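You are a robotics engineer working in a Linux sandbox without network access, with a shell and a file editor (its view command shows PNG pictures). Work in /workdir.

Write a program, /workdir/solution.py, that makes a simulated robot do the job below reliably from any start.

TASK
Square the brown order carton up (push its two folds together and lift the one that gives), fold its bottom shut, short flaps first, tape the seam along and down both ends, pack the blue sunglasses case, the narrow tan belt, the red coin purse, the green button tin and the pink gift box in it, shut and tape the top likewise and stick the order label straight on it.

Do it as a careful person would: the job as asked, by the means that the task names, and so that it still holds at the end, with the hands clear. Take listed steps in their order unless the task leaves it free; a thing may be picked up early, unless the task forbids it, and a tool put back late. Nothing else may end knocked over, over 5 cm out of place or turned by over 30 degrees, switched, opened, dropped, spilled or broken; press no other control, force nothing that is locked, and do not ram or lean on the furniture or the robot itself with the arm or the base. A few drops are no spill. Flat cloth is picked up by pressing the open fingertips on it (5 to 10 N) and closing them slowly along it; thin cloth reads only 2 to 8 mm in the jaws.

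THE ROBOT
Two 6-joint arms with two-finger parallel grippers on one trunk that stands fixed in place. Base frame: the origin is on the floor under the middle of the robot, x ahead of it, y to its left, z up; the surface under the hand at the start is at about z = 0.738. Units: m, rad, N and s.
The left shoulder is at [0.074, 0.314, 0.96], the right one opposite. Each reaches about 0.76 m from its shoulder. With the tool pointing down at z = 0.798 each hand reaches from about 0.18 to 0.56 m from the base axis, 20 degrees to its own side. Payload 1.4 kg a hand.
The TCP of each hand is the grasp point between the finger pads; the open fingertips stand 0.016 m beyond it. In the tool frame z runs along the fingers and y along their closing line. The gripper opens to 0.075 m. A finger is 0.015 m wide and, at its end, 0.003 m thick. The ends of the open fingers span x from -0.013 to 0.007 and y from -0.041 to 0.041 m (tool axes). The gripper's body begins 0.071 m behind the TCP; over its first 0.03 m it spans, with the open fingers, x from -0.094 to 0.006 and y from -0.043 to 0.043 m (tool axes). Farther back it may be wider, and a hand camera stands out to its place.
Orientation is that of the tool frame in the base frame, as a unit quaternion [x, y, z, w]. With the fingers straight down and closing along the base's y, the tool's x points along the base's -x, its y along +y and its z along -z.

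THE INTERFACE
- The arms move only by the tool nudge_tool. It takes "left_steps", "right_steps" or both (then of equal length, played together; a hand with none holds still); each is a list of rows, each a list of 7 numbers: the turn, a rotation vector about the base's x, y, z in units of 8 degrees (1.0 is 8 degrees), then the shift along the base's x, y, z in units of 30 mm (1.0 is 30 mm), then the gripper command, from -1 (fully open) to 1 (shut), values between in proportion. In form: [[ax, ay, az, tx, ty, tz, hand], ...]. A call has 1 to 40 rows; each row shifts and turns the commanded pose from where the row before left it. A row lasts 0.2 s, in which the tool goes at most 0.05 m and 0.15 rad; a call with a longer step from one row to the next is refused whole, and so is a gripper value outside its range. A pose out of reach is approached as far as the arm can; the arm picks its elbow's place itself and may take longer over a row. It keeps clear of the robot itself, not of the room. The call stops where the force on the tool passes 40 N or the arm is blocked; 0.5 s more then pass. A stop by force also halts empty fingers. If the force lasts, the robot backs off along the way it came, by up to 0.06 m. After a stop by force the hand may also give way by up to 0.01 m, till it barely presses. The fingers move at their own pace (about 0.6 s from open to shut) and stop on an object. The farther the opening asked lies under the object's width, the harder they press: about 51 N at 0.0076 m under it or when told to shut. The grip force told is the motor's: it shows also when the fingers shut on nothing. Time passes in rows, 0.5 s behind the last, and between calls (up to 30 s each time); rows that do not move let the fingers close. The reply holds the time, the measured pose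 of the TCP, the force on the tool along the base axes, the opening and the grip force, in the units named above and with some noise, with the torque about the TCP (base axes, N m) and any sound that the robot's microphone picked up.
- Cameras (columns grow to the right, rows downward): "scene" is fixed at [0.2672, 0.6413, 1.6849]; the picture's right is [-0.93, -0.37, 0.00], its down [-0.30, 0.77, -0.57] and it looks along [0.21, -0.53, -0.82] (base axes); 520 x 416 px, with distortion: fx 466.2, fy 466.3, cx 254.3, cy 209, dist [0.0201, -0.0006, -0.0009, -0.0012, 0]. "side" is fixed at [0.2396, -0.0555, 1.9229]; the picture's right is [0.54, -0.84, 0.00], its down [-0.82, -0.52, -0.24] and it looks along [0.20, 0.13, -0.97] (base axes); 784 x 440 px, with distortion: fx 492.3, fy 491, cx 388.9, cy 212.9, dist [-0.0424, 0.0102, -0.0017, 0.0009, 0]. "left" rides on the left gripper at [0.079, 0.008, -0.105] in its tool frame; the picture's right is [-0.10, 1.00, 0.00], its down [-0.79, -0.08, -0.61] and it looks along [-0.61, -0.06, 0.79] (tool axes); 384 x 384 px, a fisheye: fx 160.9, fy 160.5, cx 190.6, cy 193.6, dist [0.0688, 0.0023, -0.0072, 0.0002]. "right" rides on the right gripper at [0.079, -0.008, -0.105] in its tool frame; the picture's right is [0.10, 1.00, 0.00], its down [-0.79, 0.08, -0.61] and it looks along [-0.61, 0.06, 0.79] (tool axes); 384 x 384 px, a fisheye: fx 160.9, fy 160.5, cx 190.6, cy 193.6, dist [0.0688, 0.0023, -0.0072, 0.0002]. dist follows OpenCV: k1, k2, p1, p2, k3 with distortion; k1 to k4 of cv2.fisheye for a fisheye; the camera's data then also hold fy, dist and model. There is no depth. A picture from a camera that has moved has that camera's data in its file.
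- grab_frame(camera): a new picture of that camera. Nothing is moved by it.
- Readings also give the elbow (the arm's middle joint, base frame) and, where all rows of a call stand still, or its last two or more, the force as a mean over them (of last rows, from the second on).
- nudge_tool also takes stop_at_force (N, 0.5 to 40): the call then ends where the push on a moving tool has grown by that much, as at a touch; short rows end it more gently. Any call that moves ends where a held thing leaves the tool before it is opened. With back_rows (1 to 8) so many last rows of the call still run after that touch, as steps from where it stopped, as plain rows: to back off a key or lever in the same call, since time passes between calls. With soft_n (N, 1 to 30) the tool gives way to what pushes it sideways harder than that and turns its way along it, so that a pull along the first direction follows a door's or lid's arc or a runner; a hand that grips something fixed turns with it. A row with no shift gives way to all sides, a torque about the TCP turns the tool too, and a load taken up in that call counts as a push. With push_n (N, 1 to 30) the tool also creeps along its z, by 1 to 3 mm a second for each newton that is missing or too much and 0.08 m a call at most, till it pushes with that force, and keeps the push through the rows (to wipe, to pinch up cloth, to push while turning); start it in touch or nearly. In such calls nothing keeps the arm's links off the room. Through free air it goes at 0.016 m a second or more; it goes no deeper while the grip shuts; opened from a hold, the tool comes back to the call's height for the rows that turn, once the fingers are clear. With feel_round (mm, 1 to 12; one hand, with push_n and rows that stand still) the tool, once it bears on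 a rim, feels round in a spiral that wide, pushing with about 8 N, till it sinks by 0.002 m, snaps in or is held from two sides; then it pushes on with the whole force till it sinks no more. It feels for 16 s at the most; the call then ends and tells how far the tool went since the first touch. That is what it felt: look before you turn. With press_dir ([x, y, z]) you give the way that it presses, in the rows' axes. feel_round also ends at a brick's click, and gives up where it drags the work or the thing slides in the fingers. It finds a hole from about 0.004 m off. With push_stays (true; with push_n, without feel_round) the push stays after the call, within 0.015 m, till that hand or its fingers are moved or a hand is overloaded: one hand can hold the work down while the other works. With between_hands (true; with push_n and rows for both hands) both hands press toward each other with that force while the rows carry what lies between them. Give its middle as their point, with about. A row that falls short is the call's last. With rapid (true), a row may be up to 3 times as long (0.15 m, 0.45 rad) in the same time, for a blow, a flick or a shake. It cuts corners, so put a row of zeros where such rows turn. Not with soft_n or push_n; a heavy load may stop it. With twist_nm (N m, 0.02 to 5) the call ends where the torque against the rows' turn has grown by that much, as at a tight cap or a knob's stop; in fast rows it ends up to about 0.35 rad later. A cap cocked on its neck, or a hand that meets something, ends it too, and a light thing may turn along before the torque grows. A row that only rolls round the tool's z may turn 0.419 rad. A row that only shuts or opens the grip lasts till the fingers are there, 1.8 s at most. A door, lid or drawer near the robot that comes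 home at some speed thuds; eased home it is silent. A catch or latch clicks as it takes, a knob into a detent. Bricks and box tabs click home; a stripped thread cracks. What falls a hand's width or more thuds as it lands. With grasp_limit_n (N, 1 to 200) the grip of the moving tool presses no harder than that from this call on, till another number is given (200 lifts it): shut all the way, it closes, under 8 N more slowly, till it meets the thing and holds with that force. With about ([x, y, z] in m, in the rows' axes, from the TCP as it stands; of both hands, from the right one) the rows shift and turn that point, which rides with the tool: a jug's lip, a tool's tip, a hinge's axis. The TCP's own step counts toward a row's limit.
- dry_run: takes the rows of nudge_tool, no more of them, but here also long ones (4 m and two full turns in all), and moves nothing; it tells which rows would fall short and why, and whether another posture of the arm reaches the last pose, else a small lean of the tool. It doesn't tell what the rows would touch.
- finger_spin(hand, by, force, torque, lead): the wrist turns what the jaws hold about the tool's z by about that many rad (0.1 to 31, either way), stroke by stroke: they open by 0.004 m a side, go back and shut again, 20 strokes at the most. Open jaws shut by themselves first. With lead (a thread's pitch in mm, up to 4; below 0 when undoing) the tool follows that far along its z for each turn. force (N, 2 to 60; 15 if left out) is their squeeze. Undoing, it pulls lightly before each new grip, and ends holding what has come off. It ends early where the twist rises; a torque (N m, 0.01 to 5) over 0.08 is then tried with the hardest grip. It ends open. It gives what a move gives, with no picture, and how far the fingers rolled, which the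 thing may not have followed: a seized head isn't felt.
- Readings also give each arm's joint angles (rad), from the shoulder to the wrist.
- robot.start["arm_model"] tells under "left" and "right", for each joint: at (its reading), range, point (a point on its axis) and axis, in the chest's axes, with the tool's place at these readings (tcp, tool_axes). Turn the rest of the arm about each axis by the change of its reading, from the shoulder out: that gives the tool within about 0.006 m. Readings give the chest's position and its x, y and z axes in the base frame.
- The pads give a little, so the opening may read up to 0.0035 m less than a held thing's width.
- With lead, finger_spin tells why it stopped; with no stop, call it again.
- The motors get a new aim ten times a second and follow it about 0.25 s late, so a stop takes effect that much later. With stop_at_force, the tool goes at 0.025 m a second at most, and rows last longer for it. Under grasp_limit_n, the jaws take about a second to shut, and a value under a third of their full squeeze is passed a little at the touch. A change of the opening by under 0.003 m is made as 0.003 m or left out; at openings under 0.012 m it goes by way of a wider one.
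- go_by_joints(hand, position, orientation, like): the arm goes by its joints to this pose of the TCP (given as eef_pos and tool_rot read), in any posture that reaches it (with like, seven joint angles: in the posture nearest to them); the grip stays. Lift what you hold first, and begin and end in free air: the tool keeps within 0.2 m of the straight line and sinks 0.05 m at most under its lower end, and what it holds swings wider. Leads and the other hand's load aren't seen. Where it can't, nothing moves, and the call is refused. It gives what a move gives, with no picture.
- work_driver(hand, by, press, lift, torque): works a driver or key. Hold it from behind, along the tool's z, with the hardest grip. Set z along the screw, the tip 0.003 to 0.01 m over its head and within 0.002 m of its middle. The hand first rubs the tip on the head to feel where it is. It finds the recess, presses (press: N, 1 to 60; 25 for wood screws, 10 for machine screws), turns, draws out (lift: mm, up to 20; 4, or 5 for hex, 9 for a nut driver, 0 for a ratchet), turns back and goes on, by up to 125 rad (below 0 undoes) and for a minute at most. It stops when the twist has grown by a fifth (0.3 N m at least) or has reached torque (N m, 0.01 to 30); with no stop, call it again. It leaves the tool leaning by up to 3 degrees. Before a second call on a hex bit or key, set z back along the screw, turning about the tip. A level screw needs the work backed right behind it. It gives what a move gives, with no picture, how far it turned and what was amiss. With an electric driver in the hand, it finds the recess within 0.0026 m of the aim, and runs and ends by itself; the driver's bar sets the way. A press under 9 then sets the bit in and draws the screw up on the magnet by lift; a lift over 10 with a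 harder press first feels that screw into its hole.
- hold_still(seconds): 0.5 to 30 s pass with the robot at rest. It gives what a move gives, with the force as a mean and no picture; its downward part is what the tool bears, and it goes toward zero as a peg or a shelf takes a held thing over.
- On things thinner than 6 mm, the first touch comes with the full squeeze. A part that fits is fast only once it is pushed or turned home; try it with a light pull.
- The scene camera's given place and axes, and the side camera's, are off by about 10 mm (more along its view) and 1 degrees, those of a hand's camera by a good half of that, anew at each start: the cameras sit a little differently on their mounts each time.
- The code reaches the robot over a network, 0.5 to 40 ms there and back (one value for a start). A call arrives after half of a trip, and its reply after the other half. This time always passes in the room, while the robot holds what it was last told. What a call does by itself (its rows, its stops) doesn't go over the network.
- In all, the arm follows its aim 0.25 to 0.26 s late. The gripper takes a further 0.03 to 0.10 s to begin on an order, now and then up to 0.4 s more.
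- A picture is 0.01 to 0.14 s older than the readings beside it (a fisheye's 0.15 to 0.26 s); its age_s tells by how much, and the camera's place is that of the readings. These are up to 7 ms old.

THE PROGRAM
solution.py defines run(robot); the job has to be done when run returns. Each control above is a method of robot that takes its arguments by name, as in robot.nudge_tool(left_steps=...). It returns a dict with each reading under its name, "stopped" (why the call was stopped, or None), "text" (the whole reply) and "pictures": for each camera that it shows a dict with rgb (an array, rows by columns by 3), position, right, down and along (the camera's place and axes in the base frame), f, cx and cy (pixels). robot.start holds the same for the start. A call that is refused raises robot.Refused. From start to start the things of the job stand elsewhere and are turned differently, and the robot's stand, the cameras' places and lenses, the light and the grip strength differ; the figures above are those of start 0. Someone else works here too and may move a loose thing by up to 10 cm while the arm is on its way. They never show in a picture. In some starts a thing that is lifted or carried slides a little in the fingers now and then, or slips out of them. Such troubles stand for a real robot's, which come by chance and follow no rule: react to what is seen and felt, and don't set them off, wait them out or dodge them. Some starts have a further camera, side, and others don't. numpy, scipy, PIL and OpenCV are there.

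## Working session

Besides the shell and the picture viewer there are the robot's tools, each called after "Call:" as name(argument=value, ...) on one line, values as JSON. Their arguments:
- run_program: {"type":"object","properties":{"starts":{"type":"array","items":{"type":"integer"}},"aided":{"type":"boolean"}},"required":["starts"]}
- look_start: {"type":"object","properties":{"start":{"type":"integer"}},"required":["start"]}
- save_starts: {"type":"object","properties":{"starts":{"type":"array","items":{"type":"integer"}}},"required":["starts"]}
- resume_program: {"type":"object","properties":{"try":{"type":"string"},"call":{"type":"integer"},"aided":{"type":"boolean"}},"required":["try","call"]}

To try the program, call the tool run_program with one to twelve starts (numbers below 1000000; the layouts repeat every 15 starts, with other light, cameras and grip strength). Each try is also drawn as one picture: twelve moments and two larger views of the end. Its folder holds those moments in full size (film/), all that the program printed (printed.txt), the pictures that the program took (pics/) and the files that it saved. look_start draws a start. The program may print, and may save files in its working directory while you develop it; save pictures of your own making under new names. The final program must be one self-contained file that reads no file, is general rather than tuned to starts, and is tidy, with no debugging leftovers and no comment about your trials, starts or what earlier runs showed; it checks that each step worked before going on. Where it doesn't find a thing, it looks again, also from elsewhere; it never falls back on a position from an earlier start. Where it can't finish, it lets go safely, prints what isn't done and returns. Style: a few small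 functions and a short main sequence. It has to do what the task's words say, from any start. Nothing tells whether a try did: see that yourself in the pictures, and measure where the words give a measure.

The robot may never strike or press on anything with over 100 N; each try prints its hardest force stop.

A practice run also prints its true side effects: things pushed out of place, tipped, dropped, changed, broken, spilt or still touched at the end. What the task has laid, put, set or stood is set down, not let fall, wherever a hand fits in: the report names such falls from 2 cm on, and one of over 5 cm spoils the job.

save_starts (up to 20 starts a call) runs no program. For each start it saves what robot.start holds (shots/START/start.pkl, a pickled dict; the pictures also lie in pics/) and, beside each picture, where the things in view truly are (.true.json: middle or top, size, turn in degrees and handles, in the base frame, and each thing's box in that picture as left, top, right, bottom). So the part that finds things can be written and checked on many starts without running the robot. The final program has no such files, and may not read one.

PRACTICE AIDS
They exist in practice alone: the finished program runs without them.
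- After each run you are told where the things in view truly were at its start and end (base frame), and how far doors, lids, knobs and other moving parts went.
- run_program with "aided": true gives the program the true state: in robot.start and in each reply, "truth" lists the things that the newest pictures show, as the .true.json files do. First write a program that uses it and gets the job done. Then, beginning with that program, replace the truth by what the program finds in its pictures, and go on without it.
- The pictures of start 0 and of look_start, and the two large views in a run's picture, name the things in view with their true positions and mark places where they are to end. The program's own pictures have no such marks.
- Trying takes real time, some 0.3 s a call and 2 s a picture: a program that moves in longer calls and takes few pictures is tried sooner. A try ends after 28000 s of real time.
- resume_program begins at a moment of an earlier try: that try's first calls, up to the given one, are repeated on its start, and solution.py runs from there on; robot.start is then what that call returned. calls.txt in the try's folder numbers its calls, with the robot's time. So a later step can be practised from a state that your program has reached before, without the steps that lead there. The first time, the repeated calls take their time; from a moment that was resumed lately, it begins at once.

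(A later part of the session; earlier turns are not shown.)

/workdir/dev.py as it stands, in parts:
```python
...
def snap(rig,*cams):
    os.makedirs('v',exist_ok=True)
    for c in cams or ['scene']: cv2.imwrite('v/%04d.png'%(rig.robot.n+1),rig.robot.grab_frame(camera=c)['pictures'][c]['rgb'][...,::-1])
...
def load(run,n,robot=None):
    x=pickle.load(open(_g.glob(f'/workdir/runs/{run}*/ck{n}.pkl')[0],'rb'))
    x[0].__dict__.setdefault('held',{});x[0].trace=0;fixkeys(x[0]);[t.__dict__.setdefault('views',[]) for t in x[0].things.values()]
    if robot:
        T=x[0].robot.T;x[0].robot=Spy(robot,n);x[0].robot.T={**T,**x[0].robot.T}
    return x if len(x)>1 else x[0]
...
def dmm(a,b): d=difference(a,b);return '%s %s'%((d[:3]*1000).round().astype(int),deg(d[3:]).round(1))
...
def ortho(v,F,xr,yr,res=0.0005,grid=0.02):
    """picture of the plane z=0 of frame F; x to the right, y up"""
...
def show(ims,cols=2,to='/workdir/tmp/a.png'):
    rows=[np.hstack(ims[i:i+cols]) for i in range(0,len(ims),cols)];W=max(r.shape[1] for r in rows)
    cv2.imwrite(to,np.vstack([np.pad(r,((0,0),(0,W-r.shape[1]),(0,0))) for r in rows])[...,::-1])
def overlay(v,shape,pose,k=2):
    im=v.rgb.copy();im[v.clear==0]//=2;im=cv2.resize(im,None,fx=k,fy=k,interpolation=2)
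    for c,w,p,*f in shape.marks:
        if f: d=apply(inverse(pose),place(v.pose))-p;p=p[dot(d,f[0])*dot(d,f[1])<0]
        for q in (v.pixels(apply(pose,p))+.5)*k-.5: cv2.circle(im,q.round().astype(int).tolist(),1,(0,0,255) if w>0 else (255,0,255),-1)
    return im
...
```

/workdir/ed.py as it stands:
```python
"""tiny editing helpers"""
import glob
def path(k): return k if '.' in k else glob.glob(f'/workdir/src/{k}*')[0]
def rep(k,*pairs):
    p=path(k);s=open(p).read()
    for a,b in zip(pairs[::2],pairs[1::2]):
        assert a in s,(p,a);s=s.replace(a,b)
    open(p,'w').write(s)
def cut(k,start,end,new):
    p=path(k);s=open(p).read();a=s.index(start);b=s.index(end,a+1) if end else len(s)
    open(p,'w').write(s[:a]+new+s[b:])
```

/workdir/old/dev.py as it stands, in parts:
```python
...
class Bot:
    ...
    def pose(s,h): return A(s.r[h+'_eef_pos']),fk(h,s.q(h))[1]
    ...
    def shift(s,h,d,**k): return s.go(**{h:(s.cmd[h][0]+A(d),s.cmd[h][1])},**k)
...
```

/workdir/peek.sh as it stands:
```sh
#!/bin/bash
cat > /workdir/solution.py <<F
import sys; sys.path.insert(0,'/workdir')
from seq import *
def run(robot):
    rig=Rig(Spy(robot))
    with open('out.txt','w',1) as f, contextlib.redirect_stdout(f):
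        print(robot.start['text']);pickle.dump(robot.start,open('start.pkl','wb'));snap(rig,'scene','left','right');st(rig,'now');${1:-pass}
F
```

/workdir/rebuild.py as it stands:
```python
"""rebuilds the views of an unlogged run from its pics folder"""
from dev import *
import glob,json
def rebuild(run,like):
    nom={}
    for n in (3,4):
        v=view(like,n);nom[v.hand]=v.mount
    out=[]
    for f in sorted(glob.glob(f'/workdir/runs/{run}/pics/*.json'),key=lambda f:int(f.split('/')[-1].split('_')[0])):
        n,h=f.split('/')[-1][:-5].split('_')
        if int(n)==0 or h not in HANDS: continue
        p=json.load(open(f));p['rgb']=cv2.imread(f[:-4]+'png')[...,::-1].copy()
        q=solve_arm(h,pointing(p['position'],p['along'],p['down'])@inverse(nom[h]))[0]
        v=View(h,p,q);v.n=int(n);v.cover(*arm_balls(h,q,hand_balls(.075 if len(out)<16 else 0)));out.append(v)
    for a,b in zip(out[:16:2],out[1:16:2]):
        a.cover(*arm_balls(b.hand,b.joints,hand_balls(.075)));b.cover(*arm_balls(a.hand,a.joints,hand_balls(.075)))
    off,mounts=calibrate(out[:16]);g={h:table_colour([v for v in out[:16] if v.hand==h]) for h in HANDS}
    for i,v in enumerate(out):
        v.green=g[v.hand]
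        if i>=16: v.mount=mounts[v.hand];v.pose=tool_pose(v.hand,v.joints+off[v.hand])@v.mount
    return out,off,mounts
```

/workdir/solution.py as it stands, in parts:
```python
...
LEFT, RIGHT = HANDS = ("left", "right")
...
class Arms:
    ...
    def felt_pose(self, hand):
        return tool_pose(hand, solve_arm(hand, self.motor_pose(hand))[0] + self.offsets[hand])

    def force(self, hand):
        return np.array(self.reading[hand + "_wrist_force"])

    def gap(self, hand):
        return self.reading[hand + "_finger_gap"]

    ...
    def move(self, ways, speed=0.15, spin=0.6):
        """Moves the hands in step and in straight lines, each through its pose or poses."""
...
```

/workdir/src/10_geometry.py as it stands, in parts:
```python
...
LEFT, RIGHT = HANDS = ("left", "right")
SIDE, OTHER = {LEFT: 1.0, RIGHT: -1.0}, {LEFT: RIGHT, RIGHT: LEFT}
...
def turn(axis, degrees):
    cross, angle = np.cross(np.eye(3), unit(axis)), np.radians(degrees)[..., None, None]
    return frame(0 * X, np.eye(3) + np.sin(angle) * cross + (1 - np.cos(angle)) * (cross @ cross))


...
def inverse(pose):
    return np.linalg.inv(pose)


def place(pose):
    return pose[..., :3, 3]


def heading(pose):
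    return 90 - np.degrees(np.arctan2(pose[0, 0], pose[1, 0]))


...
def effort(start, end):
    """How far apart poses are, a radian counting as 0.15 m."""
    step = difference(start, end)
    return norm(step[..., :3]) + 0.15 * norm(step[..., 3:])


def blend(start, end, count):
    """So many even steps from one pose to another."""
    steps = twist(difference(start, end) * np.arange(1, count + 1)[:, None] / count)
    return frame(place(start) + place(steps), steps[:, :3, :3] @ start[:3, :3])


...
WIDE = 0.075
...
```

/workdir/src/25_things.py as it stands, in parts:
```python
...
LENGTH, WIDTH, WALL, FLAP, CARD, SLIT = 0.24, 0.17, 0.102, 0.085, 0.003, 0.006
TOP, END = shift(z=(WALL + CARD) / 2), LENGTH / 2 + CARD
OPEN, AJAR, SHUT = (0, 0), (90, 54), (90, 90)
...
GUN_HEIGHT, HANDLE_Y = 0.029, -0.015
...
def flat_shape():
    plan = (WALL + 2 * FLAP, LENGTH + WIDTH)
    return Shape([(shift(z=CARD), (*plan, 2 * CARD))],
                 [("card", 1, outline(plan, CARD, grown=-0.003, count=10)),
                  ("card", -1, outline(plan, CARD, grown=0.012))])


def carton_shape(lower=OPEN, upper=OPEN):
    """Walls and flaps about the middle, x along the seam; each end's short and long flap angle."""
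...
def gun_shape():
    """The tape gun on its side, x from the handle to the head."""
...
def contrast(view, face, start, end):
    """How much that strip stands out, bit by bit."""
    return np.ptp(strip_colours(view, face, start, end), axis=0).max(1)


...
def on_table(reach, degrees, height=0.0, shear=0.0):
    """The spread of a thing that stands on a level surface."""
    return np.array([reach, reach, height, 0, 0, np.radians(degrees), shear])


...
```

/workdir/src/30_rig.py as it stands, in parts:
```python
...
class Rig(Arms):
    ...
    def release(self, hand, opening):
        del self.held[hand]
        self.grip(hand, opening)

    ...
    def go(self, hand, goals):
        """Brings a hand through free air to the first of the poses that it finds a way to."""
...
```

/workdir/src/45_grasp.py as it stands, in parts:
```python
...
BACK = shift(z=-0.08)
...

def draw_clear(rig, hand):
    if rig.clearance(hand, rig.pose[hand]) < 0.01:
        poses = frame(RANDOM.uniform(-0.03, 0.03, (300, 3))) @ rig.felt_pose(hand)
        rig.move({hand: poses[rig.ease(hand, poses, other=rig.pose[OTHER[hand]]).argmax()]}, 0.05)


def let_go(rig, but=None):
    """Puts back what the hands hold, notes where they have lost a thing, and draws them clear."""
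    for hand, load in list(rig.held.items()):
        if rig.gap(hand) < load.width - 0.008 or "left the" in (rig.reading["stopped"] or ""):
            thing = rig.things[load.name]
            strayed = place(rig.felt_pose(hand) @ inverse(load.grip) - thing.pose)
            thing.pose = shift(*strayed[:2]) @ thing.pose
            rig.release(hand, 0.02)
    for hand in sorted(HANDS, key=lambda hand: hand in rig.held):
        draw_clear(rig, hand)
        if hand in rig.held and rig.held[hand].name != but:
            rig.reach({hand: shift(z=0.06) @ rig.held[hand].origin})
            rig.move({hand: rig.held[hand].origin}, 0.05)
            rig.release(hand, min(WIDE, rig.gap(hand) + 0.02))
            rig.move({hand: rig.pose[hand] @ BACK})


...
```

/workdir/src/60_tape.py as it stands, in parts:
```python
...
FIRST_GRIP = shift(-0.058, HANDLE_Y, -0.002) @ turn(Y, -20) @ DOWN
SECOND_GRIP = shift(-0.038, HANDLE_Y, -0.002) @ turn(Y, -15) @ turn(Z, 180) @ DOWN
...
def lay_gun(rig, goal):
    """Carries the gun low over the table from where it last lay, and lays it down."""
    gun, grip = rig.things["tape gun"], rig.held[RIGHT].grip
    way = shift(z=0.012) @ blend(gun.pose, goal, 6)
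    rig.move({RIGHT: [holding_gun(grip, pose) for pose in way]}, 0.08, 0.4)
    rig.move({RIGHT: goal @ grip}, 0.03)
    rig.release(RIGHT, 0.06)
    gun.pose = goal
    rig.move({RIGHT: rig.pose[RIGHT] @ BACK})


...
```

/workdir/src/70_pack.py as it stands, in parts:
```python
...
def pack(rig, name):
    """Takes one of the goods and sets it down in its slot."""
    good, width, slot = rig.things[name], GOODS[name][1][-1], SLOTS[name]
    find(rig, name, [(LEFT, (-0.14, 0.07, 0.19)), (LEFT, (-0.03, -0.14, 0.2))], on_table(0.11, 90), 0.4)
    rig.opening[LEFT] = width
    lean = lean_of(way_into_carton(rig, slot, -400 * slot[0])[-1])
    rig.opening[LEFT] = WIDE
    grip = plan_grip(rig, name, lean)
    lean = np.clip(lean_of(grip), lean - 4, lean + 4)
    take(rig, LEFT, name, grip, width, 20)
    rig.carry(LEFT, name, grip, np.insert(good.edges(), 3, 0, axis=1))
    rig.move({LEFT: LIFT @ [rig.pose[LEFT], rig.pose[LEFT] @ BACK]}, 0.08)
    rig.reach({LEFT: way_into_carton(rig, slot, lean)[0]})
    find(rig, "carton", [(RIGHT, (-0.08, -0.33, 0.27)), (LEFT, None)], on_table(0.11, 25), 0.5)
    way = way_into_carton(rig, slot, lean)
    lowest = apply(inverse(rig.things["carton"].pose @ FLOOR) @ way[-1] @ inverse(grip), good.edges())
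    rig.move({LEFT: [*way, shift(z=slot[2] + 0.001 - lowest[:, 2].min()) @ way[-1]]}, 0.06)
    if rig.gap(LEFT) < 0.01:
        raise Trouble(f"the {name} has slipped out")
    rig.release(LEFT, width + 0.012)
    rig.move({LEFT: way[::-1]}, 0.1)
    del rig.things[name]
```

```bash
cd /workdir && cat > tmp/q.py <<'EOF'
from rebuild import *
import dev
V,off,mounts=rebuild('102_start213','100_start103');pickle.dump((V,off,mounts),open('tmp/v213.pkl','wb'));W={v.n:v for v in V}
flat=dev._fit(V[:16],flat_shape(),shift(0.45, 0.05, 0.74), on_table(0.25, 60, 0.03),4000)[0];top=place(flat)[2];print(top)
ims=[]
for a,b,c,G,yaw in ((648,651,654,FIRST_GRIP,0),(665,668,671,SECOND_GRIP,-60),(715,718,721,SECOND_GRIP,-60)):
    g,s=dev._fit([W[a],W[b]],gun_shape(),shift(.42,-.35,top+GUN_HEIGHT)@turn(Z,yaw),on_table(.11,60));T=W[c].pose@inverse(W[c].mount)
    g2,s2=dev._fit([W[a],W[b],W[c]],gun_shape(),g,on_table(.01,4),300)
    print(place(g),heading(g),s,s2,dmm(g,g2),'hand err',dmm(g@G@BACK,T),W[c].joints)
    ims+=[overlay(W[k],gun_shape(),g2,1) for k in (a,b,c)]
show(ims,3)
EOF
./py tmp/q.py
```

```text
0.7355084214837143
[ 0.409 -0.414  0.765] -7.627388363711475 0.7569131376140947 0.7304179107786052 [ 1 -1  0] [ 0.   0.  -1.2] hand err [ 0 -1  1] [-0.1  0.7 -1. ] [-0.393  0.071  2.322  0.36   1.49  -0.284]
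[ 0.402 -0.352  0.765] -63.046812642183994 0.7878013450581122 0.81267234716417 [1 0 0] [0.  0.  0.6] hand err [-1  0  0] [ 0.6  0.1 -0.6] [ 0.297  0.175  2.281  0.568  1.825 -1.797]
[ 0.401 -0.353  0.765] -63.535625276964595 0.761492808532956 0.7357177733381625 [ 0 -1  0] [ 0.   0.  -0.2] hand err [-13  24  -2] [-24.   48.8 171.5] [0.154 0.149 2.218 0.59  1.91  1.189]
```

View /workdir/tmp/a.png

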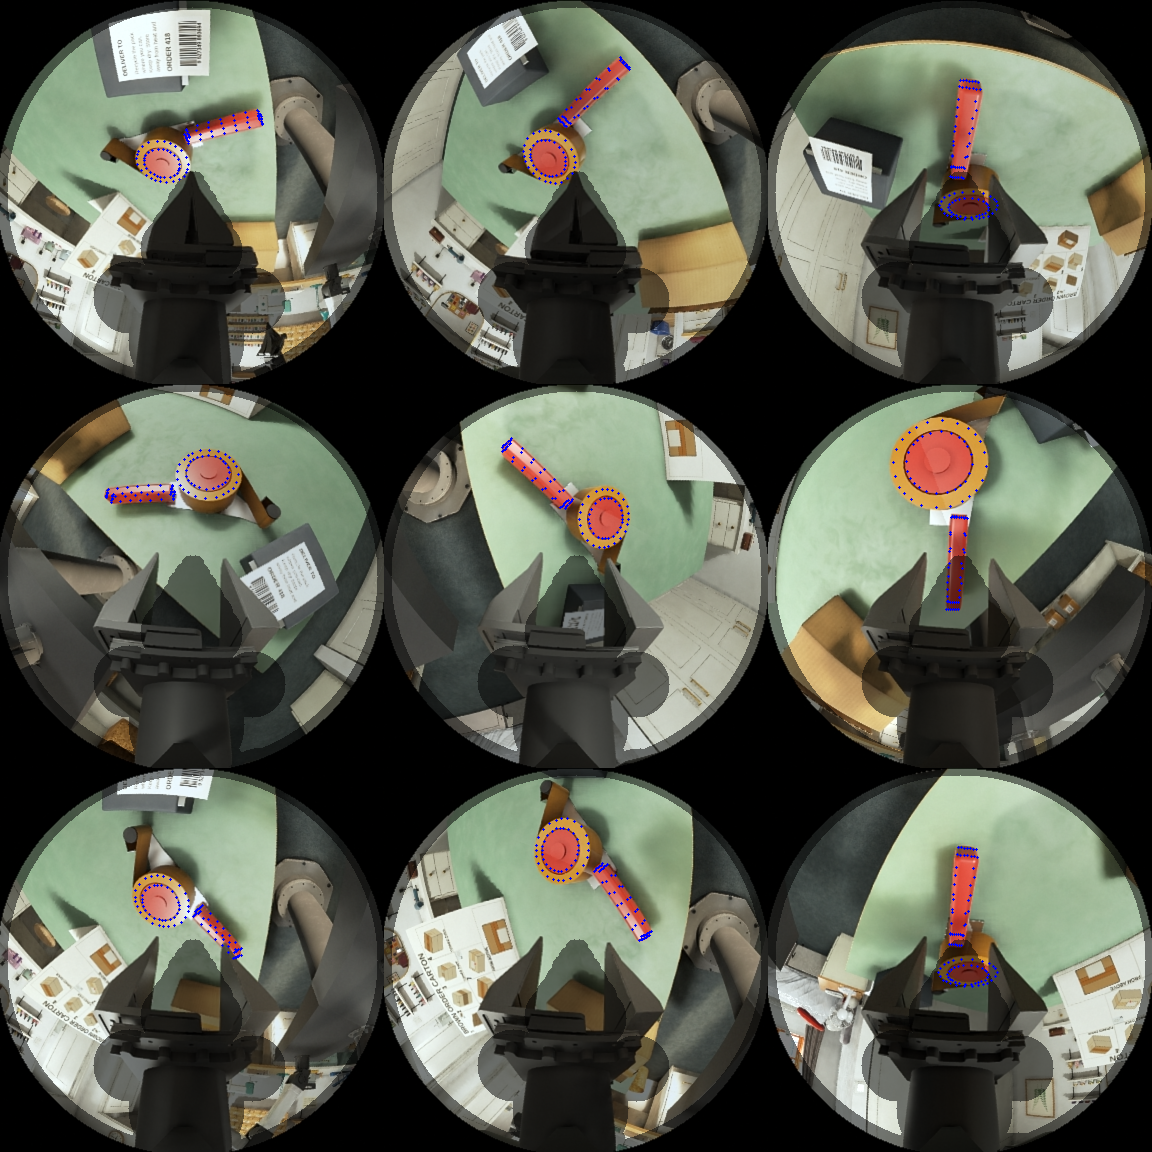

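```bash
cd /workdir && cp solution.py old/solution_102.py && cat > tmp/exp213.py <<'EOF'
def exp(rig):
    V,rig.offsets,rig.mounts=pickle.load(open('/workdir/tmp/v213.pkl','rb'))
    rig.pose={h:rig.felt_pose(h) for h in HANDS};rig.opening[RIGHT]=0
    def say():
        G=rig.felt_pose(RIGHT)@inverse(FIRST_GRIP)
        print(place(G),G[2,:3],'F',rig.force(RIGHT),'gap',rig.gap(RIGHT),rig.robot.now.get('red tape gun'))
    say()
    for i in range(7):
        try: rig.move({RIGHT:shift(z=-.004)@rig.pose[RIGHT]},.03)
        except Trouble as e: print(e)
        snap(rig,'right');say()
EOF
./peek.sh 'exec(open("/workdir/tmp/exp213.py").read(),globals());exp(rig)'
```

```text
(no output)
```

Call:
resume_program(try="102_start213", call=673, aided=true)

```text
start 213: the program ran to its end; ended at 1203 s after 17 calls; force stops 2, the hardest at 50 N; side effects: ord gun is still touched; picture: runs/103_start213/film.png
truly, at the start (base frame, m): brown order carton middle [0.477, 0.017, 0.738], turned -99.0 degrees; blue sunglasses case middle [0.559, 0.337, 0.757], turned -46.0 degrees; brown order carton inside top [0.433, 0.024, 0.825], turned -99.0 degrees; narrow tan belt middle [0.588, 0.429, 0.754], turned -49.0 degrees; red coin purse middle [0.521, 0.25, 0.752], turned -44.0 degrees; green button tin middle [0.654, 0.353, 0.752], turned -29.0 degrees; pink gift box middle [0.458, 0.322, 0.756], turned -55.0 degrees; order label middle [0.363, -0.558, 0.812], turned -117.0 degrees; brown order carton back bottom flap middle [0.358, -0.136, 0.748], turned to 0.0 degrees (shut 90.0, open 0.0); brown order carton back wall middle [0.451, -0.151, 0.748], turned to 178.0 degrees (shut 90.0, open 0.0); brown order carton front bottom flap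 middle [0.384, 0.032, 0.738], turned to 0.0 degrees (shut 90.0, open 0.0); brown order carton left bottom flap middle [0.394, 0.066, 0.745], turned to 0.0 degrees (shut 90.0, open 0.0); brown order carton left wall middle [0.483, 0.052, 0.745], turned to 2.0 degrees (shut 90.0, open 0.0); brown order carton back top flap middle [0.544, -0.165, 0.748], turned to 0.0 degrees (shut 90.0, open 0.0); brown order carton front top flap middle [0.57, 0.003, 0.738], turned to 0.0 degrees (shut 90.0, open 0.0); brown order carton left top flap middle [0.571, 0.038, 0.745], turned to 0.0 degrees (shut 90.0, open 0.0)
truly, at the end (base frame, m): brown order carton middle [0.463, 0.118, 0.789], turned -20.0 degrees; blue sunglasses case middle [0.477, 0.066, 0.761], turned -23.0 degrees; brown order carton inside top [0.433, 0.037, 0.744], turned -20.0 degrees; narrow tan belt middle [0.477, -0.017, 0.757], turned -50.0 degrees; red coin purse middle [0.479, 0.064, 0.79], turned -22.0 degrees; green button tin middle [0.477, -0.025, 0.783], turned 11.0 degrees; pink gift box middle [0.419, 0.004, 0.755], turned -8.0 degrees; order label middle [0.363, -0.558, 0.812], turned -117.0 degrees; brown order carton front top flap middle [0.448, 0.078, 0.839], turned to 90.3 degrees (shut 90.0, open 0.0); red tape gun middle [0.437, -0.397, 0.765], turned -6.0 degrees; brown order carton left top flap middle [0.363, 0.064, 0.833], turned to 92.8 degrees (shut 90.0, open 0.0); brown order carton back top flap middle [0.424, -0.006, 0.839], turned to 90.2 degrees (shut 90.0, open 0.0); label feeder middle [0.386, -0.569, 0.774], turned -117.0 degrees; brown order carton front bottom flap middle [0.448, 0.078, 0.738], turned to 90.0 degrees (shut 90.0, open 0.0); brown order carton left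 wall middle [0.322, 0.078, 0.789], turned to 87.7 degrees (shut 90.0, open 0.0); brown order carton left bottom flap middle [0.363, 0.064, 0.742], turned to 89.7 degrees (shut 90.0, open 0.0)
truly, parts that move: brown order carton back bottom flap turns from 90 (shut) to 0 (open) degrees: 0 at the start, 0 to 90.4 on the way, 90 at the end; brown order carton back wall turns from 90 (shut) to 0 (open) degrees: 178 at the start, 46.1 to 178 on the way, 92.3 at the end; brown order carton front bottom flap turns from 90 (shut) to 0 (open) degrees: 0 at the start, 0 to 90.4 on the way, 90 at the end; brown order carton left bottom flap turns from 90 (shut) to 0 (open) degrees: 0 at the start, 0 to 156 on the way, 89.7 at the end; brown order carton left wall turns from 90 (shut) to 0 (open) degrees: 2 at the start, 2 to 133.9 on the way, 87.7 at the end; brown order carton back top flap turns from 90 (shut) to 0 (open) degrees: 0 at the start, -0.6 to 90.3 on the way, 90.2 at the end; brown order carton front top flap turns from 90 (shut) to 0 (open) degrees: 0 at the start, -1.6 to 90.3 on the way, 90.3 at the end; brown order carton left top flap turns from 90 (shut) to 0 (open) degrees: 0 at the start, 0 to 152.5 on the way, 92.8 at the end
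```

```bash
cd /workdir && cat runs/103*/out.txt | cut -c1-420; ls runs/103*/v
```

```text
time: 1197.0
left_eef_pos: [0.4511, 0.1106, 0.9122]
left_tool_rot: [0.321, 0.866, -0.358, 0.14]
left_wrist_force: [0.6, 0.1, -0.7]
left_wrist_torque: [-0.01, -0.01, 0.03]
left_finger_gap: 0.0
left_gripper_force: 31.3
left_joint angles: [0.213, 0.6, 0.0, 1.433, 0.88, 0.81, -0.403]
left_elbow: [0.2252, 0.264, 1.1778]
right_eef_pos: [0.3799, -0.4141, 0.788]
right_tool_rot: [0.044, 0.975, -0.024, 0.217]
right_wrist_force: [-1.8, 1.2, 0.7]
right_wrist_torque: [-0.05, 0.08, -0.02]
right_finger_gap: 0.0218
right_gripper_force: 55.0
right_joint angles: [-0.353, 0.333, 0.0, 2.3, 0.077, 1.487, -0.244]
right_elbow: [0.1601, -0.3369, 1.2089]
right joints allow a turn about the tool's z of: [2.443, -1.745]
chest position: [0.0001, -0.0, 0.9601]
chest axes: [[1.0, 0.0, 0.0], [0.0, 1.0, 0.0], [0.0, 0.0, 1.0]]
3 now L[ 1  0 -1] R[-2  1  1] | btf=90 fbf=90 ftf=90 lbf=89 ltf=92 lw=87 [0.463, 0.118, 0.789] -20.0 90 
[ 0.422 -0.413  0.784] [0.031 0.002 1.   ] F [-1.8  1.2  0.7] gap 0.0218 {'name': 'red tape gun', 'centre': [0.437, -0.397, 0.765], 'size': [0.307, 0.125, 0.058], 'yaw': -6.0, 'tilt': 0, 'foot_top_z': [0.736, 0.794], 'handles': [[0.342, -0.404, 0.765]]}
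[ 0.421 -0.413  0.782] [0.03  0.004 1.   ] F [-2.8  1.8 15. ] gap 0.0218 {'name': 'red tape gun', 'centre': [0.437, -0.397, 0.765], 'size': [0.307, 0.125, 0.058], 'yaw': -6.0, 'tilt': 0, 'foot_top_z': [0.736, 0.795], 'handles': [[0.342, -0.404, 0.765]]}
[ 0.421 -0.413  0.781] [0.03  0.004 1.   ] F [-7.6  1.9 28.1] gap 0.0218 {'name': 'red tape gun', 'centre': [0.437, -0.397, 0.765], 'size': [0.307, 0.125, 0.058], 'yaw': -6.0, 'tilt': 0, 'foot_top_z': [0.736, 0.795], 'handles': [[0.342, -0.404, 0.765]]}
[ 0.419 -0.413  0.777] [0.019 0.007 1.   ] F [-8.1  3.1 33.8] gap 0.0218 {'name': 'red tape gun', 'centre': [0.437, -0.397, 0.765], 'size': [0.307, 0.125, 0.058], 'yaw': -6.0, 'tilt': 0, 'foot_top_z': [0.736, 0.795], 'handles': [[0.342, -0.404, 0.765]]}
  # 10 ['stopped in row 1 (right hand): the force on the tool passed its limit at 46 N (the readings are from after the stop); the commanded pose is now the measured one']
a move was stopped: stopped in row 1 (right hand): the force on the tool passed its limit at 46 N (the readings are from after the stop); the commanded pose is now the measured one
[ 0.421 -0.413  0.782] [0.027 0.003 1.   ] F [-5.1  3.3 19.3] gap 0.0218 {'name': 'red tape gun', 'centre': [0.437, -0.397, 0.765], 'size': [0.307, 0.125, 0.058], 'yaw': -6.0, 'tilt': 0, 'foot_top_z': [0.736, 0.795], 'handles': [[0.342, -0.404, 0.765]]}
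[ 0.42  -0.413  0.779] [0.021 0.004 1.   ] F [-7.4  3.3 29.7] gap 0.0218 {'name': 'red tape gun', 'centre': [0.437, -0.397, 0.765], 'size': [0.307, 0.125, 0.058], 'yaw': -6.0, 'tilt': 0, 'foot_top_z': [0.736, 0.795], 'handles': [[0.342, -0.404, 0.765]]}
[ 0.419 -0.413  0.776] [0.015 0.005 1.   ] F [-10.3   4.6  36.7] gap 0.0218 {'name': 'red tape gun', 'centre': [0.437, -0.397, 0.765], 'size': [0.307, 0.125, 0.058], 'yaw': -6.0, 'tilt': 0, 'foot_top_z': [0.736, 0.795], 'handles': [[0.342, -0.404, 0.765]]}
  # 16 ['stopped in row 1 (right hand): the force on the tool passed its limit at 50 N (the readings are from after the stop); the commanded pose is now the measured one']
a move was stopped: stopped in row 1 (right hand): the force on the tool passed its limit at 50 N (the readings are from after the stop); the commanded pose is now the measured one
[ 0.421 -0.413  0.782] [0.027 0.003 1.   ] F [-5.8  3.4 19.7] gap 0.0218 {'name': 'red tape gun', 'centre': [0.437, -0.397, 0.765], 'size': [0.307, 0.125, 0.058], 'yaw': -6.0, 'tilt': 0, 'foot_top_z': [0.736, 0.794], 'handles': [[0.342, -0.404, 0.765]]}
0001.png
0002.png
0003.png
0005.png
0007.png
0009.png
0011.png
0013.png
0015.png
0017.png
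```

```bash
cd /workdir && cat > tmp/e.py <<'EOF'
from ed import *
rep('45','def draw_clear','''def set_down(rig, hand, pose, opening):
    """Lowers a held thing only till it is borne, as it may have slid in the fingers, and lets go."""
    for step in blend(rig.pose[hand], pose, 1 + int(effort(rig.pose[hand], pose) / 0.005)):
        rig.move({hand: step})
        if rig.force(hand)[2] > 12:
            break
    rig.release(hand, opening)


def draw_clear''','''            rig.move({hand: rig.held[hand].origin}, 0.05)
            rig.release(hand, min(WIDE, rig.gap(hand) + 0.02))
''','''            set_down(rig, hand, rig.held[hand].origin, min(WIDE, rig.gap(hand) + 0.02))
''')
rep('60','''    rig.move({RIGHT: goal @ grip}, 0.03)
    rig.release(RIGHT, 0.06)
''','''    set_down(rig, RIGHT, goal @ grip, 0.06)
''')
rep('70','''    rig.move({LEFT: [*way, shift(z=slot[2] + 0.001 - lowest[:, 2].min()) @ way[-1]]}, 0.06)
''','''    rig.move({LEFT: way}, 0.06)
''','''    rig.release(LEFT, width + 0.012)
''','''    set_down(rig, LEFT, shift(z=slot[2] - lowest[:, 2].min()) @ way[-1], width + 0.012)
''')
EOF
./py tmp/e.py; grep -n "set_down" src/*.py; for s in 215 216 217 219; do echo == $s; cat runs/102_start$s/printed.txt; ls runs/102_start$s/pics/*.png | sed 's/.*\///;s/.png//;s/_left/L/;s/_right/R/' | sort -n | tr '\n' ' '; echo; done; ls runs/102_start210/pics/*.png | sed 's/.*\///;s/.png//;s/_left/L/;s/_right/R/' | sort -n | tr '\n' ' '; cat tmp/tp2.py mont.py
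```

```text
src/45_grasp.py:28:def set_down(rig, hand, pose, opening):
src/45_grasp.py:55:            set_down(rig, hand, rig.held[hand].origin, min(WIDE, rig.gap(hand) + 0.02))
src/60_tape.py:47:    set_down(rig, RIGHT, goal @ grip, 0.06)
src/70_pack.py:133:    set_down(rig, LEFT, shift(z=slot[2] - lowest[:, 2].min()) @ way[-1], width + 0.012)
== 215
Trying again: a move was stopped: stopped in row 5 (left hand): the held thing left the tool; the commanded pose is now the measured one.
000L 000R 000_scene 000_side 003L 004R 008L 009R 013L 014R 017L 018R 022L 023R 026L 027R 031L 032R 035L 036R 040L 043R 054L 058R 090L 094R 097L 100R 119L 122R 125L 129R 141L 144R 148L 151R 161L 164R 173L 177R 211L 214R 217L 220R 223R 227R 230R 241R 244R 247R 256L 294R 297R 300R 311R 314R 317L 320R 329L 332R 335L 338R 342L 345R 362L 365R 368L 371R 388L 391R 394L 397R 401L 405L 408L 411L 414L 417L 425R 427L 433L 436L 439L 447R 449L 455L 458L 462L 469R 471L 477L 480L 484L 491L 494L 497L 504R 506L 513L 516L 519L 526R 528L 535L 538L 541L 544L 547R 558L 561R 564L 567R 575L 578R 612L 615R 618L 621R 624R 627R 630R 640R 643R 646R 655L 691R 694R 697R 707R 710R 713L 717R 725L 728R 731L 734R 737R 740R 743R 751L 754L 768L 771L 
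== 216
Trying again: the tape has not caught.
000L 000R 000_scene 000_side 004L 005R 008L 009R 013L 014R 017L 018R 022L 023R 026L 027R 031L 032R 035L 036R 040L 044R 056L 059R 070L 074R 106L 110R 113L 116R 136L 139R 142L 146R 158L 161R 164L 168R 177L 180R 214L 217R 220L 223R 227R 230R 233R 244R 247R 250R 259L 298R 301R 309R 312R 316R 326R 329R 332L 336R 344L 347R 351L 354R 357L 360R 377L 380R 383L 386R 403L 406R 409L 412R 421L 424R 428L 431L 434L 438L 446L 449L 452L 455L 458L 461L 469R 471L 477L 481L 484L 491R 493L 500L 503L 506L 513R 515L 522L 525L 528L 535R 537L 544L 547L 550L 557R 559L 565L 569L 572L 575L 578L 581L 584L 592L 595L 598L 601L 605R 615L 618R 621L 624R 633L 636R 644L 647R 680L 683R 686L 689R 698L 701R 704R 707R 710R 720R 723R 726R 735L 770L 773R 776L 779R 787L 790R 794R 797R 800R 808L 844R 847R 855R 858R 861R 871R 874R 878L 881R 889L 892R 895L 898R 901R 904R 907R 914L 917L 932L 935L 
== 217
Trying again: the right hand finds no free way.
000L 000R 000_scene 000_side 003L 004R 008L 009R 012L 014R 017L 018R 022L 023R 026L 027R 031L 032R 035L 036R 040L 043R 055L 058R 091L 095R 098L 101R 121L 124R 128L 131R 143L 146R 150L 153R 163L 166R 200L 203R 206L 209R 213R 216R 219R 230R 233R 237R 245L 254L 257R 260L 263R 266R 270R 273R 281L 320R 323R 326R 337R 340R 343L 346R 355L 358R 361L 364R 367L 370R 387L 390R 393L 396R 413L 416R 419L 422R 427L 430L 433L 436L 444L 448L 451L 454L 457L 460L 467R 470L 476L 479L 482L 490R 492L 498L 501L 504L 512R 514L 520L 523L 526L 534R 536L 542L 545L 548L 555R 557L 564L 567L 570L 573L 581L 584L 587L 590L 594R 604L 607R 610L 613R 622L 625R 658L 661R 664L 667R 676L 679R 682R 685R 688R 698R 701R 704R 713L 749R 752R 755R 765R 768R 771L 774R 783L 786R 789L 792R 795R 798R 801R 808L 811L 826L 829L 
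== 219
Trying again: the tape has gaps.
000L 000R 000_scene 000_side 003L 004R 008L 009R 012L 013R 017L 018R 021L 022R 026L 027R 030L 031R 035L 036R 040L 043R 054L 058R 090L 094R 097L 100R 119L 122R 125L 129R 141L 144R 148L 151R 161L 164R 173L 177R 186L 189R 223L 226R 229L 232R 241L 245R 253L 257R 260R 263R 271R 275R 278R 288R 292R 295R 304L 341R 345R 348R 358R 361R 370R 373R 376L 379R 388L 391R 394L 397R 400L 403R 406L 409R 412L 415R 424L 427R 430R 433R 442R 445R 448R 458R 461R 465R 473L 510R 513R 516R 526R 529R 538R 541R 544L 547R 555L 558R 562L 565R 568L 571R 587L 590R 593L 596R 613L 616R 619L 622R 630L 634R 638L 641L 644L 647L 655L 658L 661L 665L 668L 671L 678R 680L 686L 690L 693L 700R 702L 708L 711L 714L 722R 724L 730L 733L 736L 743R 745L 752L 755L 758L 765R 767L 773L 776L 780L 783L 791L 794L 797L 800L 803R 813L 816R 819L 823R 831L 834R 867L 870R 873L 876R 879R 882R 885R 895R 898R 901R 909L 945R 948R 951R 962R 965R 973R 976R 979L 982R 990L 993R 996L 999R 1002R 1005R 1008R 1016L 1019L 1033L 1036L 
000L 000R 000_scene 000_side 003L 004R 008L 009R 013L 014R 017L 018R 022L 023R 026L 027R 031L 032R 035L 036R 040L 043R 054L 058R 090L 094R 097L 100R 120L 123R 127L 130R 142L 145R 149L 152R 162L 165R 174L 178R 211L 214R 217L 220R 224R 227R 230R 241R 244R 247R 256L 295R 298R 301R 312R 315R 318L 321R 330L 333R 336L 339R 342L 346R 363L 366R 369L 372R 389L 392R 395L 398R 402L 405L 409L 412L 420L 423L 426L 429L 433L 436L 443R 445L 452L 455L 458L 465R 467L 474L 477L 480L 487R 489L 496L 499L 502L 509R 511L 518L 521L 524L 531R 533L 540L 543L 546L 549L 557L 560L 563L 566L 569R 580L 583R 586L 589R 598L 601R 634L 637R 640L 643R 646R 649R 652R 662R 665R 668R 677L 713R 716R 719R 730R 733R 736L 739R 747L 750R 753L 756R 759R 762R 765R 773L 776L 790L 793L """tp2.py RUN n...: tape check views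 (left view n-3, right view n)"""
from dev import *
run=sys.argv[1];ims=[]
for n in map(int,sys.argv[2:]):
    seam=0;tails=[]
    for h,k in((LEFT,n-3),(RIGHT,n)):
        v=view(run,k);top=v.things['carton'].pose@TOP;edge=top@turn(Z,90-90*SIDE[h])@shift(END)
        seam=np.maximum(seam,contrast(v,top,.008-END,END-.008));tails.append(contrast(v,edge@turn(Y,90),.008,.056))
        ims+=[ortho(v,top,(-.14,.14),(-.06,.06),.0006,0),ortho(v,edge@turn(Y,90),(-.02,.11),(-.06,.06),.0006,0)]
    print(n,(seam*100).astype(int),*[(t*100).astype(int) for t in tails],sep='\n')
show(ims,4)
#!/usr/bin/env python3
"""mont.py [-c cols] [-h height] file[:x0,y0,x1,y1] ... -> tmp/a.png"""
import sys,cv2,numpy as np,os
a=sys.argv[1:];cols=2;H=600
while a[0] in('-c','-h'):
    if a[0]=='-c':cols=int(a[1])
    else:H=int(a[1])
    a=a[2:]
ims=[]
for f in a:
    box=None
    if ':' in f: f,box=f.split(':');box=list(map(int,box.split(',')))
    im=cv2.imread(f)
    if box: im=im[box[1]:box[3],box[0]:box[2]]
    s=H/im.shape[0]
    im=cv2.resize(im,(int(im.shape[1]*s),H),interpolation=cv2.INTER_CUBIC if s>1 else cv2.INTER_AREA)
    cv2.putText(im,os.path.basename(f)[:-4],(3,14),0,0.5,(0,255,255),1)
    ims.append(im)
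rows=[np.hstack(ims[i:i+cols]) for i in range(0,len(ims),cols)]
W=max(r.shape[1] for r in rows)
cv2.imwrite('/workdir/tmp/a.png',np.vstack([np.pad(r,((0,0),(0,W-r.shape[1]),(0,0))) for r in rows]))
```

```bash
cd /workdir && cat > tmp/chk.py <<'EOF'
"""chk.py RUN [starts]: tape check views of unlogged runs -> runs/.../chk.png, tmp/a.png"""
from rebuild import *
import dev
allims=[]
for d in sorted(glob.glob(f'runs/{sys.argv[1]}_start*')):
    run=d[5:]
    if sys.argv[2:] and run.split('start')[1] not in sys.argv[2:]: continue
    if not os.path.exists(d+'/views.pkl'): pickle.dump(rebuild(run,'100_start103'),open(d+'/views.pkl','wb'))
    V,off,mounts=pickle.load(open(d+'/views.pkl','rb'))
    tz=place(dev._fit(V[:16],flat_shape(),shift(0.45, 0.05, 0.74), on_table(0.25, 60, 0.03),2000)[0])[2];ims=[]
    for i in range(30,len(V)-1):
        a,b=V[i],V[i+1]
        if (a.hand,b.hand,V[i-2].hand,V[i-1].hand)==(LEFT,RIGHT)*2 and max(a.pose[2,3],b.pose[2,3])<tz+.31<min(V[i-1].pose[2,3],V[i-2].pose[2,3]):
            lower=OPEN if min(a.pose[2,3],b.pose[2,3])>tz+9 else SHUT
        elif (a.hand,b.hand,V[i-2].hand,V[i-1].hand)==(LEFT,RIGHT)*2 and a.n-V[i-1].n<5 and min(a.pose[0,3],b.pose[0,3])>max(V[i-1].pose[0,3],V[i-2].pose[0,3])+.03: lower=OPEN
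        else: continue
        C,s=dev._fit(V[i-2:i],carton_shape(lower,SHUT),shift(.44,.02,tz+(WALL/2+FLAP if lower==OPEN else WALL/2+CARD/2))@turn(Z,90),on_table(.08,15))
        if s<.55: continue
        top=C@TOP;seam=0;tails=[];row=[]
        for v in (a,b):
            edge=top@turn(Z,90-90*SIDE[v.hand])@shift(END)
            seam=np.maximum(seam,contrast(v,top,.008-END,END-.008));tails.append(contrast(v,edge@turn(Y,90),.008,.056))
            im=np.hstack([ortho(v,edge,(-.16,0),(-.05,.05),.001,0),ortho(v,edge@turn(Y,90),(0,.1),(-.05,.05),.001,0)])
            row.insert(0,im if v.hand==LEFT else im[::-1,::-1].copy())
        row=np.hstack(row);cv2.putText(row,'%s %d'%(run[9:],a.n),(2,12),0,.4,(0,0,255));ims.append(row)
        print(run,a.n,'bottom' if lower==OPEN else 'top','%.2f'%s,'seam min %.2f'%seam.min(),'tails',[round(t.min(),2) for t in tails],'gaps',np.sum(np.r_[seam,*tails]<.14),flush=True)
    allims+=ims
show(allims,2,os.environ.get('TO','/workdir/tmp/a.png'))
EOF
(TO=tmp/a.png ./py tmp/chk.py 102 216 219 210 211 212 213 & TO=tmp/b.png ./py tmp/chk.py 102 214 215 217 218 220 221; wait) 2>&1 | sed 's/np.float..//g' | sort
```

```text
102_start210 336 bottom 0.81 seam min 0.39 tails [(0.63), (0.53)] gaps 0
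102_start210 753 top 0.80 seam min 0.33 tails [(0.6), (0.61)] gaps 0
102_start211 348 bottom 0.73 seam min 0.43 tails [(0.47), (0.46)] gaps 0
102_start211 787 top 0.83 seam min 0.35 tails [(0.53), (0.42)] gaps 0
102_start212 326 bottom 0.81 seam min 0.43 tails [(0.61), (0.35)] gaps 0
102_start212 709 top 0.81 seam min 0.38 tails [(0.68), (0.39)] gaps 0
102_start213 326 bottom 0.68 seam min 0.49 tails [(0.41), (0.82)] gaps 0
102_start214 336 bottom 0.71 seam min 0.33 tails [(0.65), (0.21)] gaps 0
102_start214 776 top 0.61 seam min 0.37 tails [(0.34), (0.36)] gaps 0
102_start215 335 bottom 0.74 seam min 0.42 tails [(0.28), (0.47)] gaps 0
102_start215 731 top 0.69 seam min 0.09 tails [(0.67), (0.21)] gaps 2
102_start216 351 bottom 0.89 seam min 0.51 tails [(0.77), (0.44)] gaps 0
102_start216 895 top 0.81 seam min 0.09 tails [(0.74), (0.47)] gaps 1
102_start217 361 bottom 0.85 seam min 0.34 tails [(0.65), (0.61)] gaps 0
102_start217 789 top 0.76 seam min 0.16 tails [(0.68), (0.77)] gaps 0
102_start218 325 bottom 0.85 seam min 0.19 tails [(0.67), (0.57)] gaps 0
102_start218 743 top 0.79 seam min 0.08 tails [(0.67), (0.61)] gaps 3
102_start219 394 bottom 0.67 seam min 0.34 tails [(0.01), (0.68)] gaps 12
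102_start219 562 bottom 0.74 seam min 0.31 tails [(0.33), (0.35)] gaps 0
102_start219 996 top 0.72 seam min 0.49 tails [(0.49), (0.28)] gaps 0
102_start220 348 bottom 0.71 seam min 0.13 tails [(0.72), (0.29)] gaps 1
102_start220 742 top 0.65 seam min 0.43 tails [(0.74), (0.4)] gaps 0
102_start221 326 bottom 0.83 seam min 0.39 tails [(0.59), (0.48)] gaps 0
102_start221 767 top 0.77 seam min 0.44 tails [(0.7), (0.4)] gaps 0
```

View /workdir/tmp/a.png

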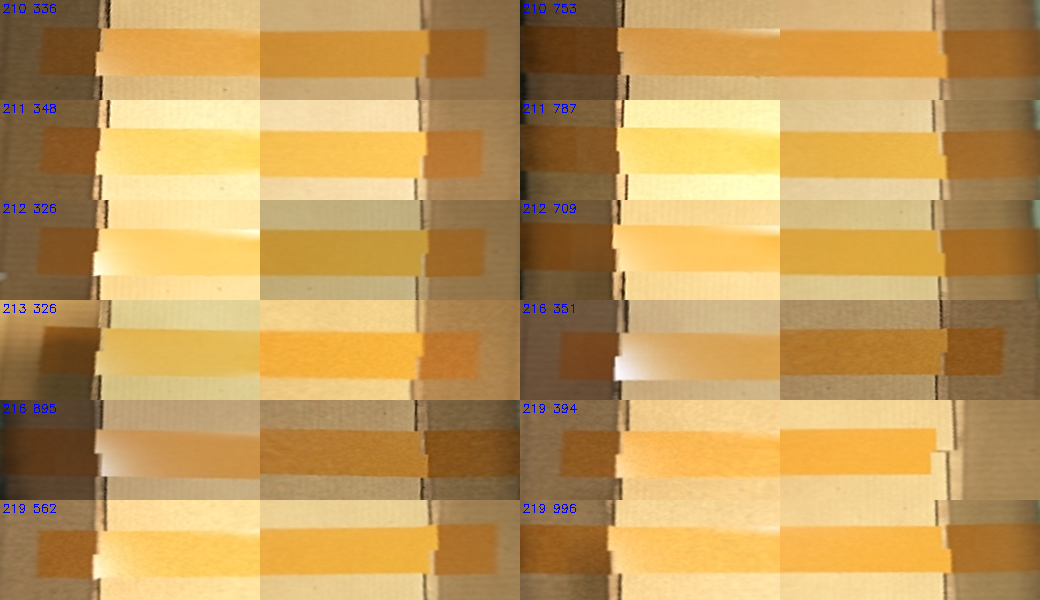

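View /workdir/tmp/b.png

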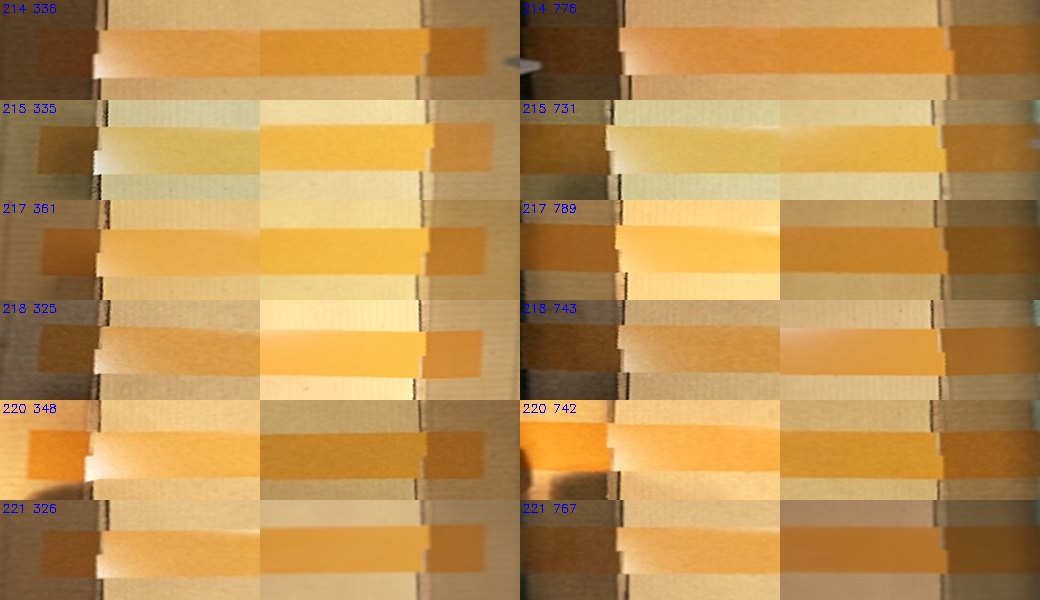

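```bash
cd /workdir && R=runs/102_start; python3 mont.py -c 4 -h 384 ${R}216/pics/{726_right,735_left,770_right,773_right,776_left,808_left}.png ${R}217/pics/{245_left,281_left}.png ${R}219/pics/{304_left,473_left,358_left,361_right}.png; awk '$1>=672 && $1<=735' ${R}216/calls.txt | awk '{printf "%s:%.1f%s ",$1,$2-t,substr($4,1,1);t=$2}'; echo; echo; awk '$1>=225 && $1<=245' ${R}217/calls.txt | awk '{printf "%s:%.1f%s ",$1,$2-t,substr($4,1,1);t=$2}'; echo; echo; awk '$1>=280 && $1<=330' ${R}219/calls.txt | awk '{printf "%s:%.1f%s ",$1,$2-t,substr($4,1,1);t=$2}'
```

```text
672:1189.5g 673:2.0n 674:1.3n 675:1.1n 676:0.9n 677:7.2n 678:4.3n 679:1.0h 680:0.0g 681:3.0n 682:1.2n 683:3.9n 684:1.9n 685:1.5n 686:2.2n 687:2.1n 688:2.1n 689:1.6n 690:1.1n 691:1.8n 692:2.1n 693:2.6n 694:4.0n 695:3.7n 696:3.1n 697:4.1n 698:2.7n 699:1.7n 700:1.6n 701:1.0n 702:1.3n 703:1.9n 704:2.5n 705:1.7n 706:4.6n 707:3.4n 708:8.6n 709:1.7n 710:1.2n 711:1.1n 712:1.9n 713:1.0h 714:0.0g 715:1.9n 716:1.0h 717:0.0g 718:2.3n 719:1.0h 720:0.0g 721:1.1n 722:1.0h 723:0.0g 724:6.3n 725:3.9n 726:2.1n 727:2.8n 728:2.1n 729:4.1n 730:1.0h 731:0.0g 732:2.5n 733:1.0h 734:0.0g 735:2.6n 

225:377.4g 226:2.3n 227:1.1h 228:0.0g 229:1.1n 230:1.0h 231:0.0g 232:2.5n 233:1.0h 234:0.0g 235:2.3n 236:1.1h 237:0.0g 238:1.7n 239:1.0h 240:0.0g 241:1.9n 242:1.5n 243:1.2n 244:0.9n 245:5.3n 

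280:488.3n 281:2.5n 282:5.9n 283:3.5n 284:3.1n 285:4.8n 286:2.7n 287:1.7n 288:1.5n 289:0.9n 290:1.3n 291:1.8n 292:2.5n 293:1.7n 294:4.5n 295:3.3n 296:5.7n 297:2.1n 298:1.3n 299:1.1n 300:1.2n 301:2.5n 302:1.0h 303:0.0g 304:2.1n 305:1.0h 306:0.0g 307:3.4n 308:1.0h 309:0.1g 310:1.9n 311:1.1n 312:0.9n 313:3.3n 314:1.3n 315:1.1n 316:1.1n 317:2.0n 318:1.0h 319:0.0g 320:1.7n 321:1.0h 322:0.0g 323:2.5n 324:0.9n 325:1.3n 326:1.3n 327:1.1n 328:1.5n 329:1.0h 330:0.0g [ WARN:0@0.013] global loadsave.cpp:275 findDecoder imread_('runs/102_start216/pics/770_right.png'): can't open/read file: check file path/integrity
Traceback (most recent call last):
  File "/workdir/mont.py", line 15, in <module>
    s=H/im.shape[0]
        ^^^^^^^^
AttributeError: 'NoneType' object has no attribute 'shape'
```

View /workdir/tmp/a.png

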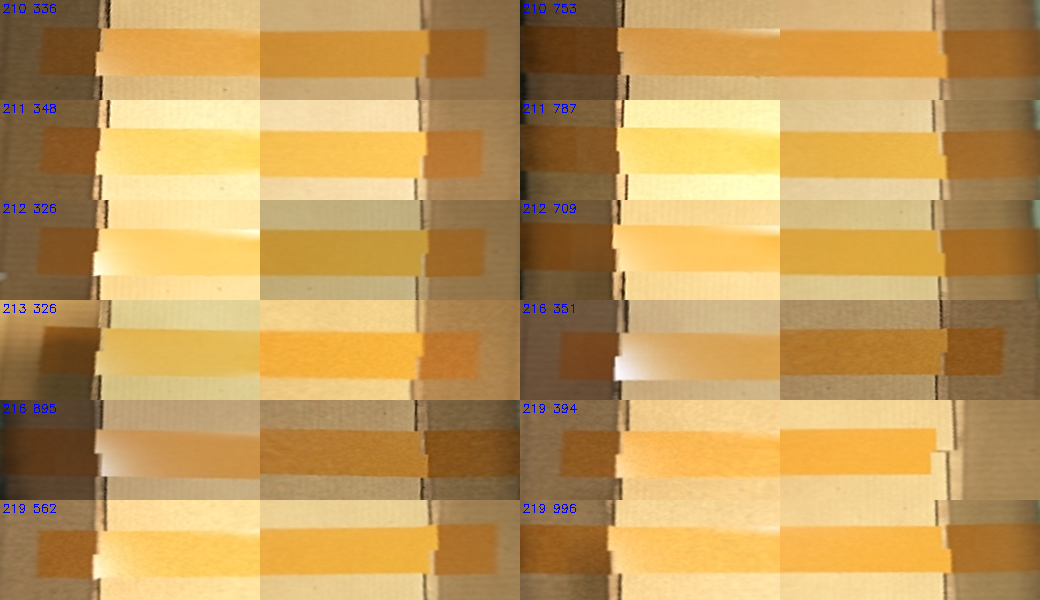

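```bash
cd /workdir && R=runs/102_start; ls ${R}216/pics/7[2-9]*.png | xargs -n1 basename | tr '\n' ' '; python3 mont.py -c 4 -h 384 ${R}216/pics/{726,735,77?,808}_*.png ${R}217/pics/{245,281}_*.png ${R}219/pics/{304,473}_*.png
```

```text
720_right.png 723_right.png 726_right.png 735_left.png 770_left.png 773_right.png 776_left.png 779_right.png 787_left.png 790_right.png 794_right.png 797_right.png 
```

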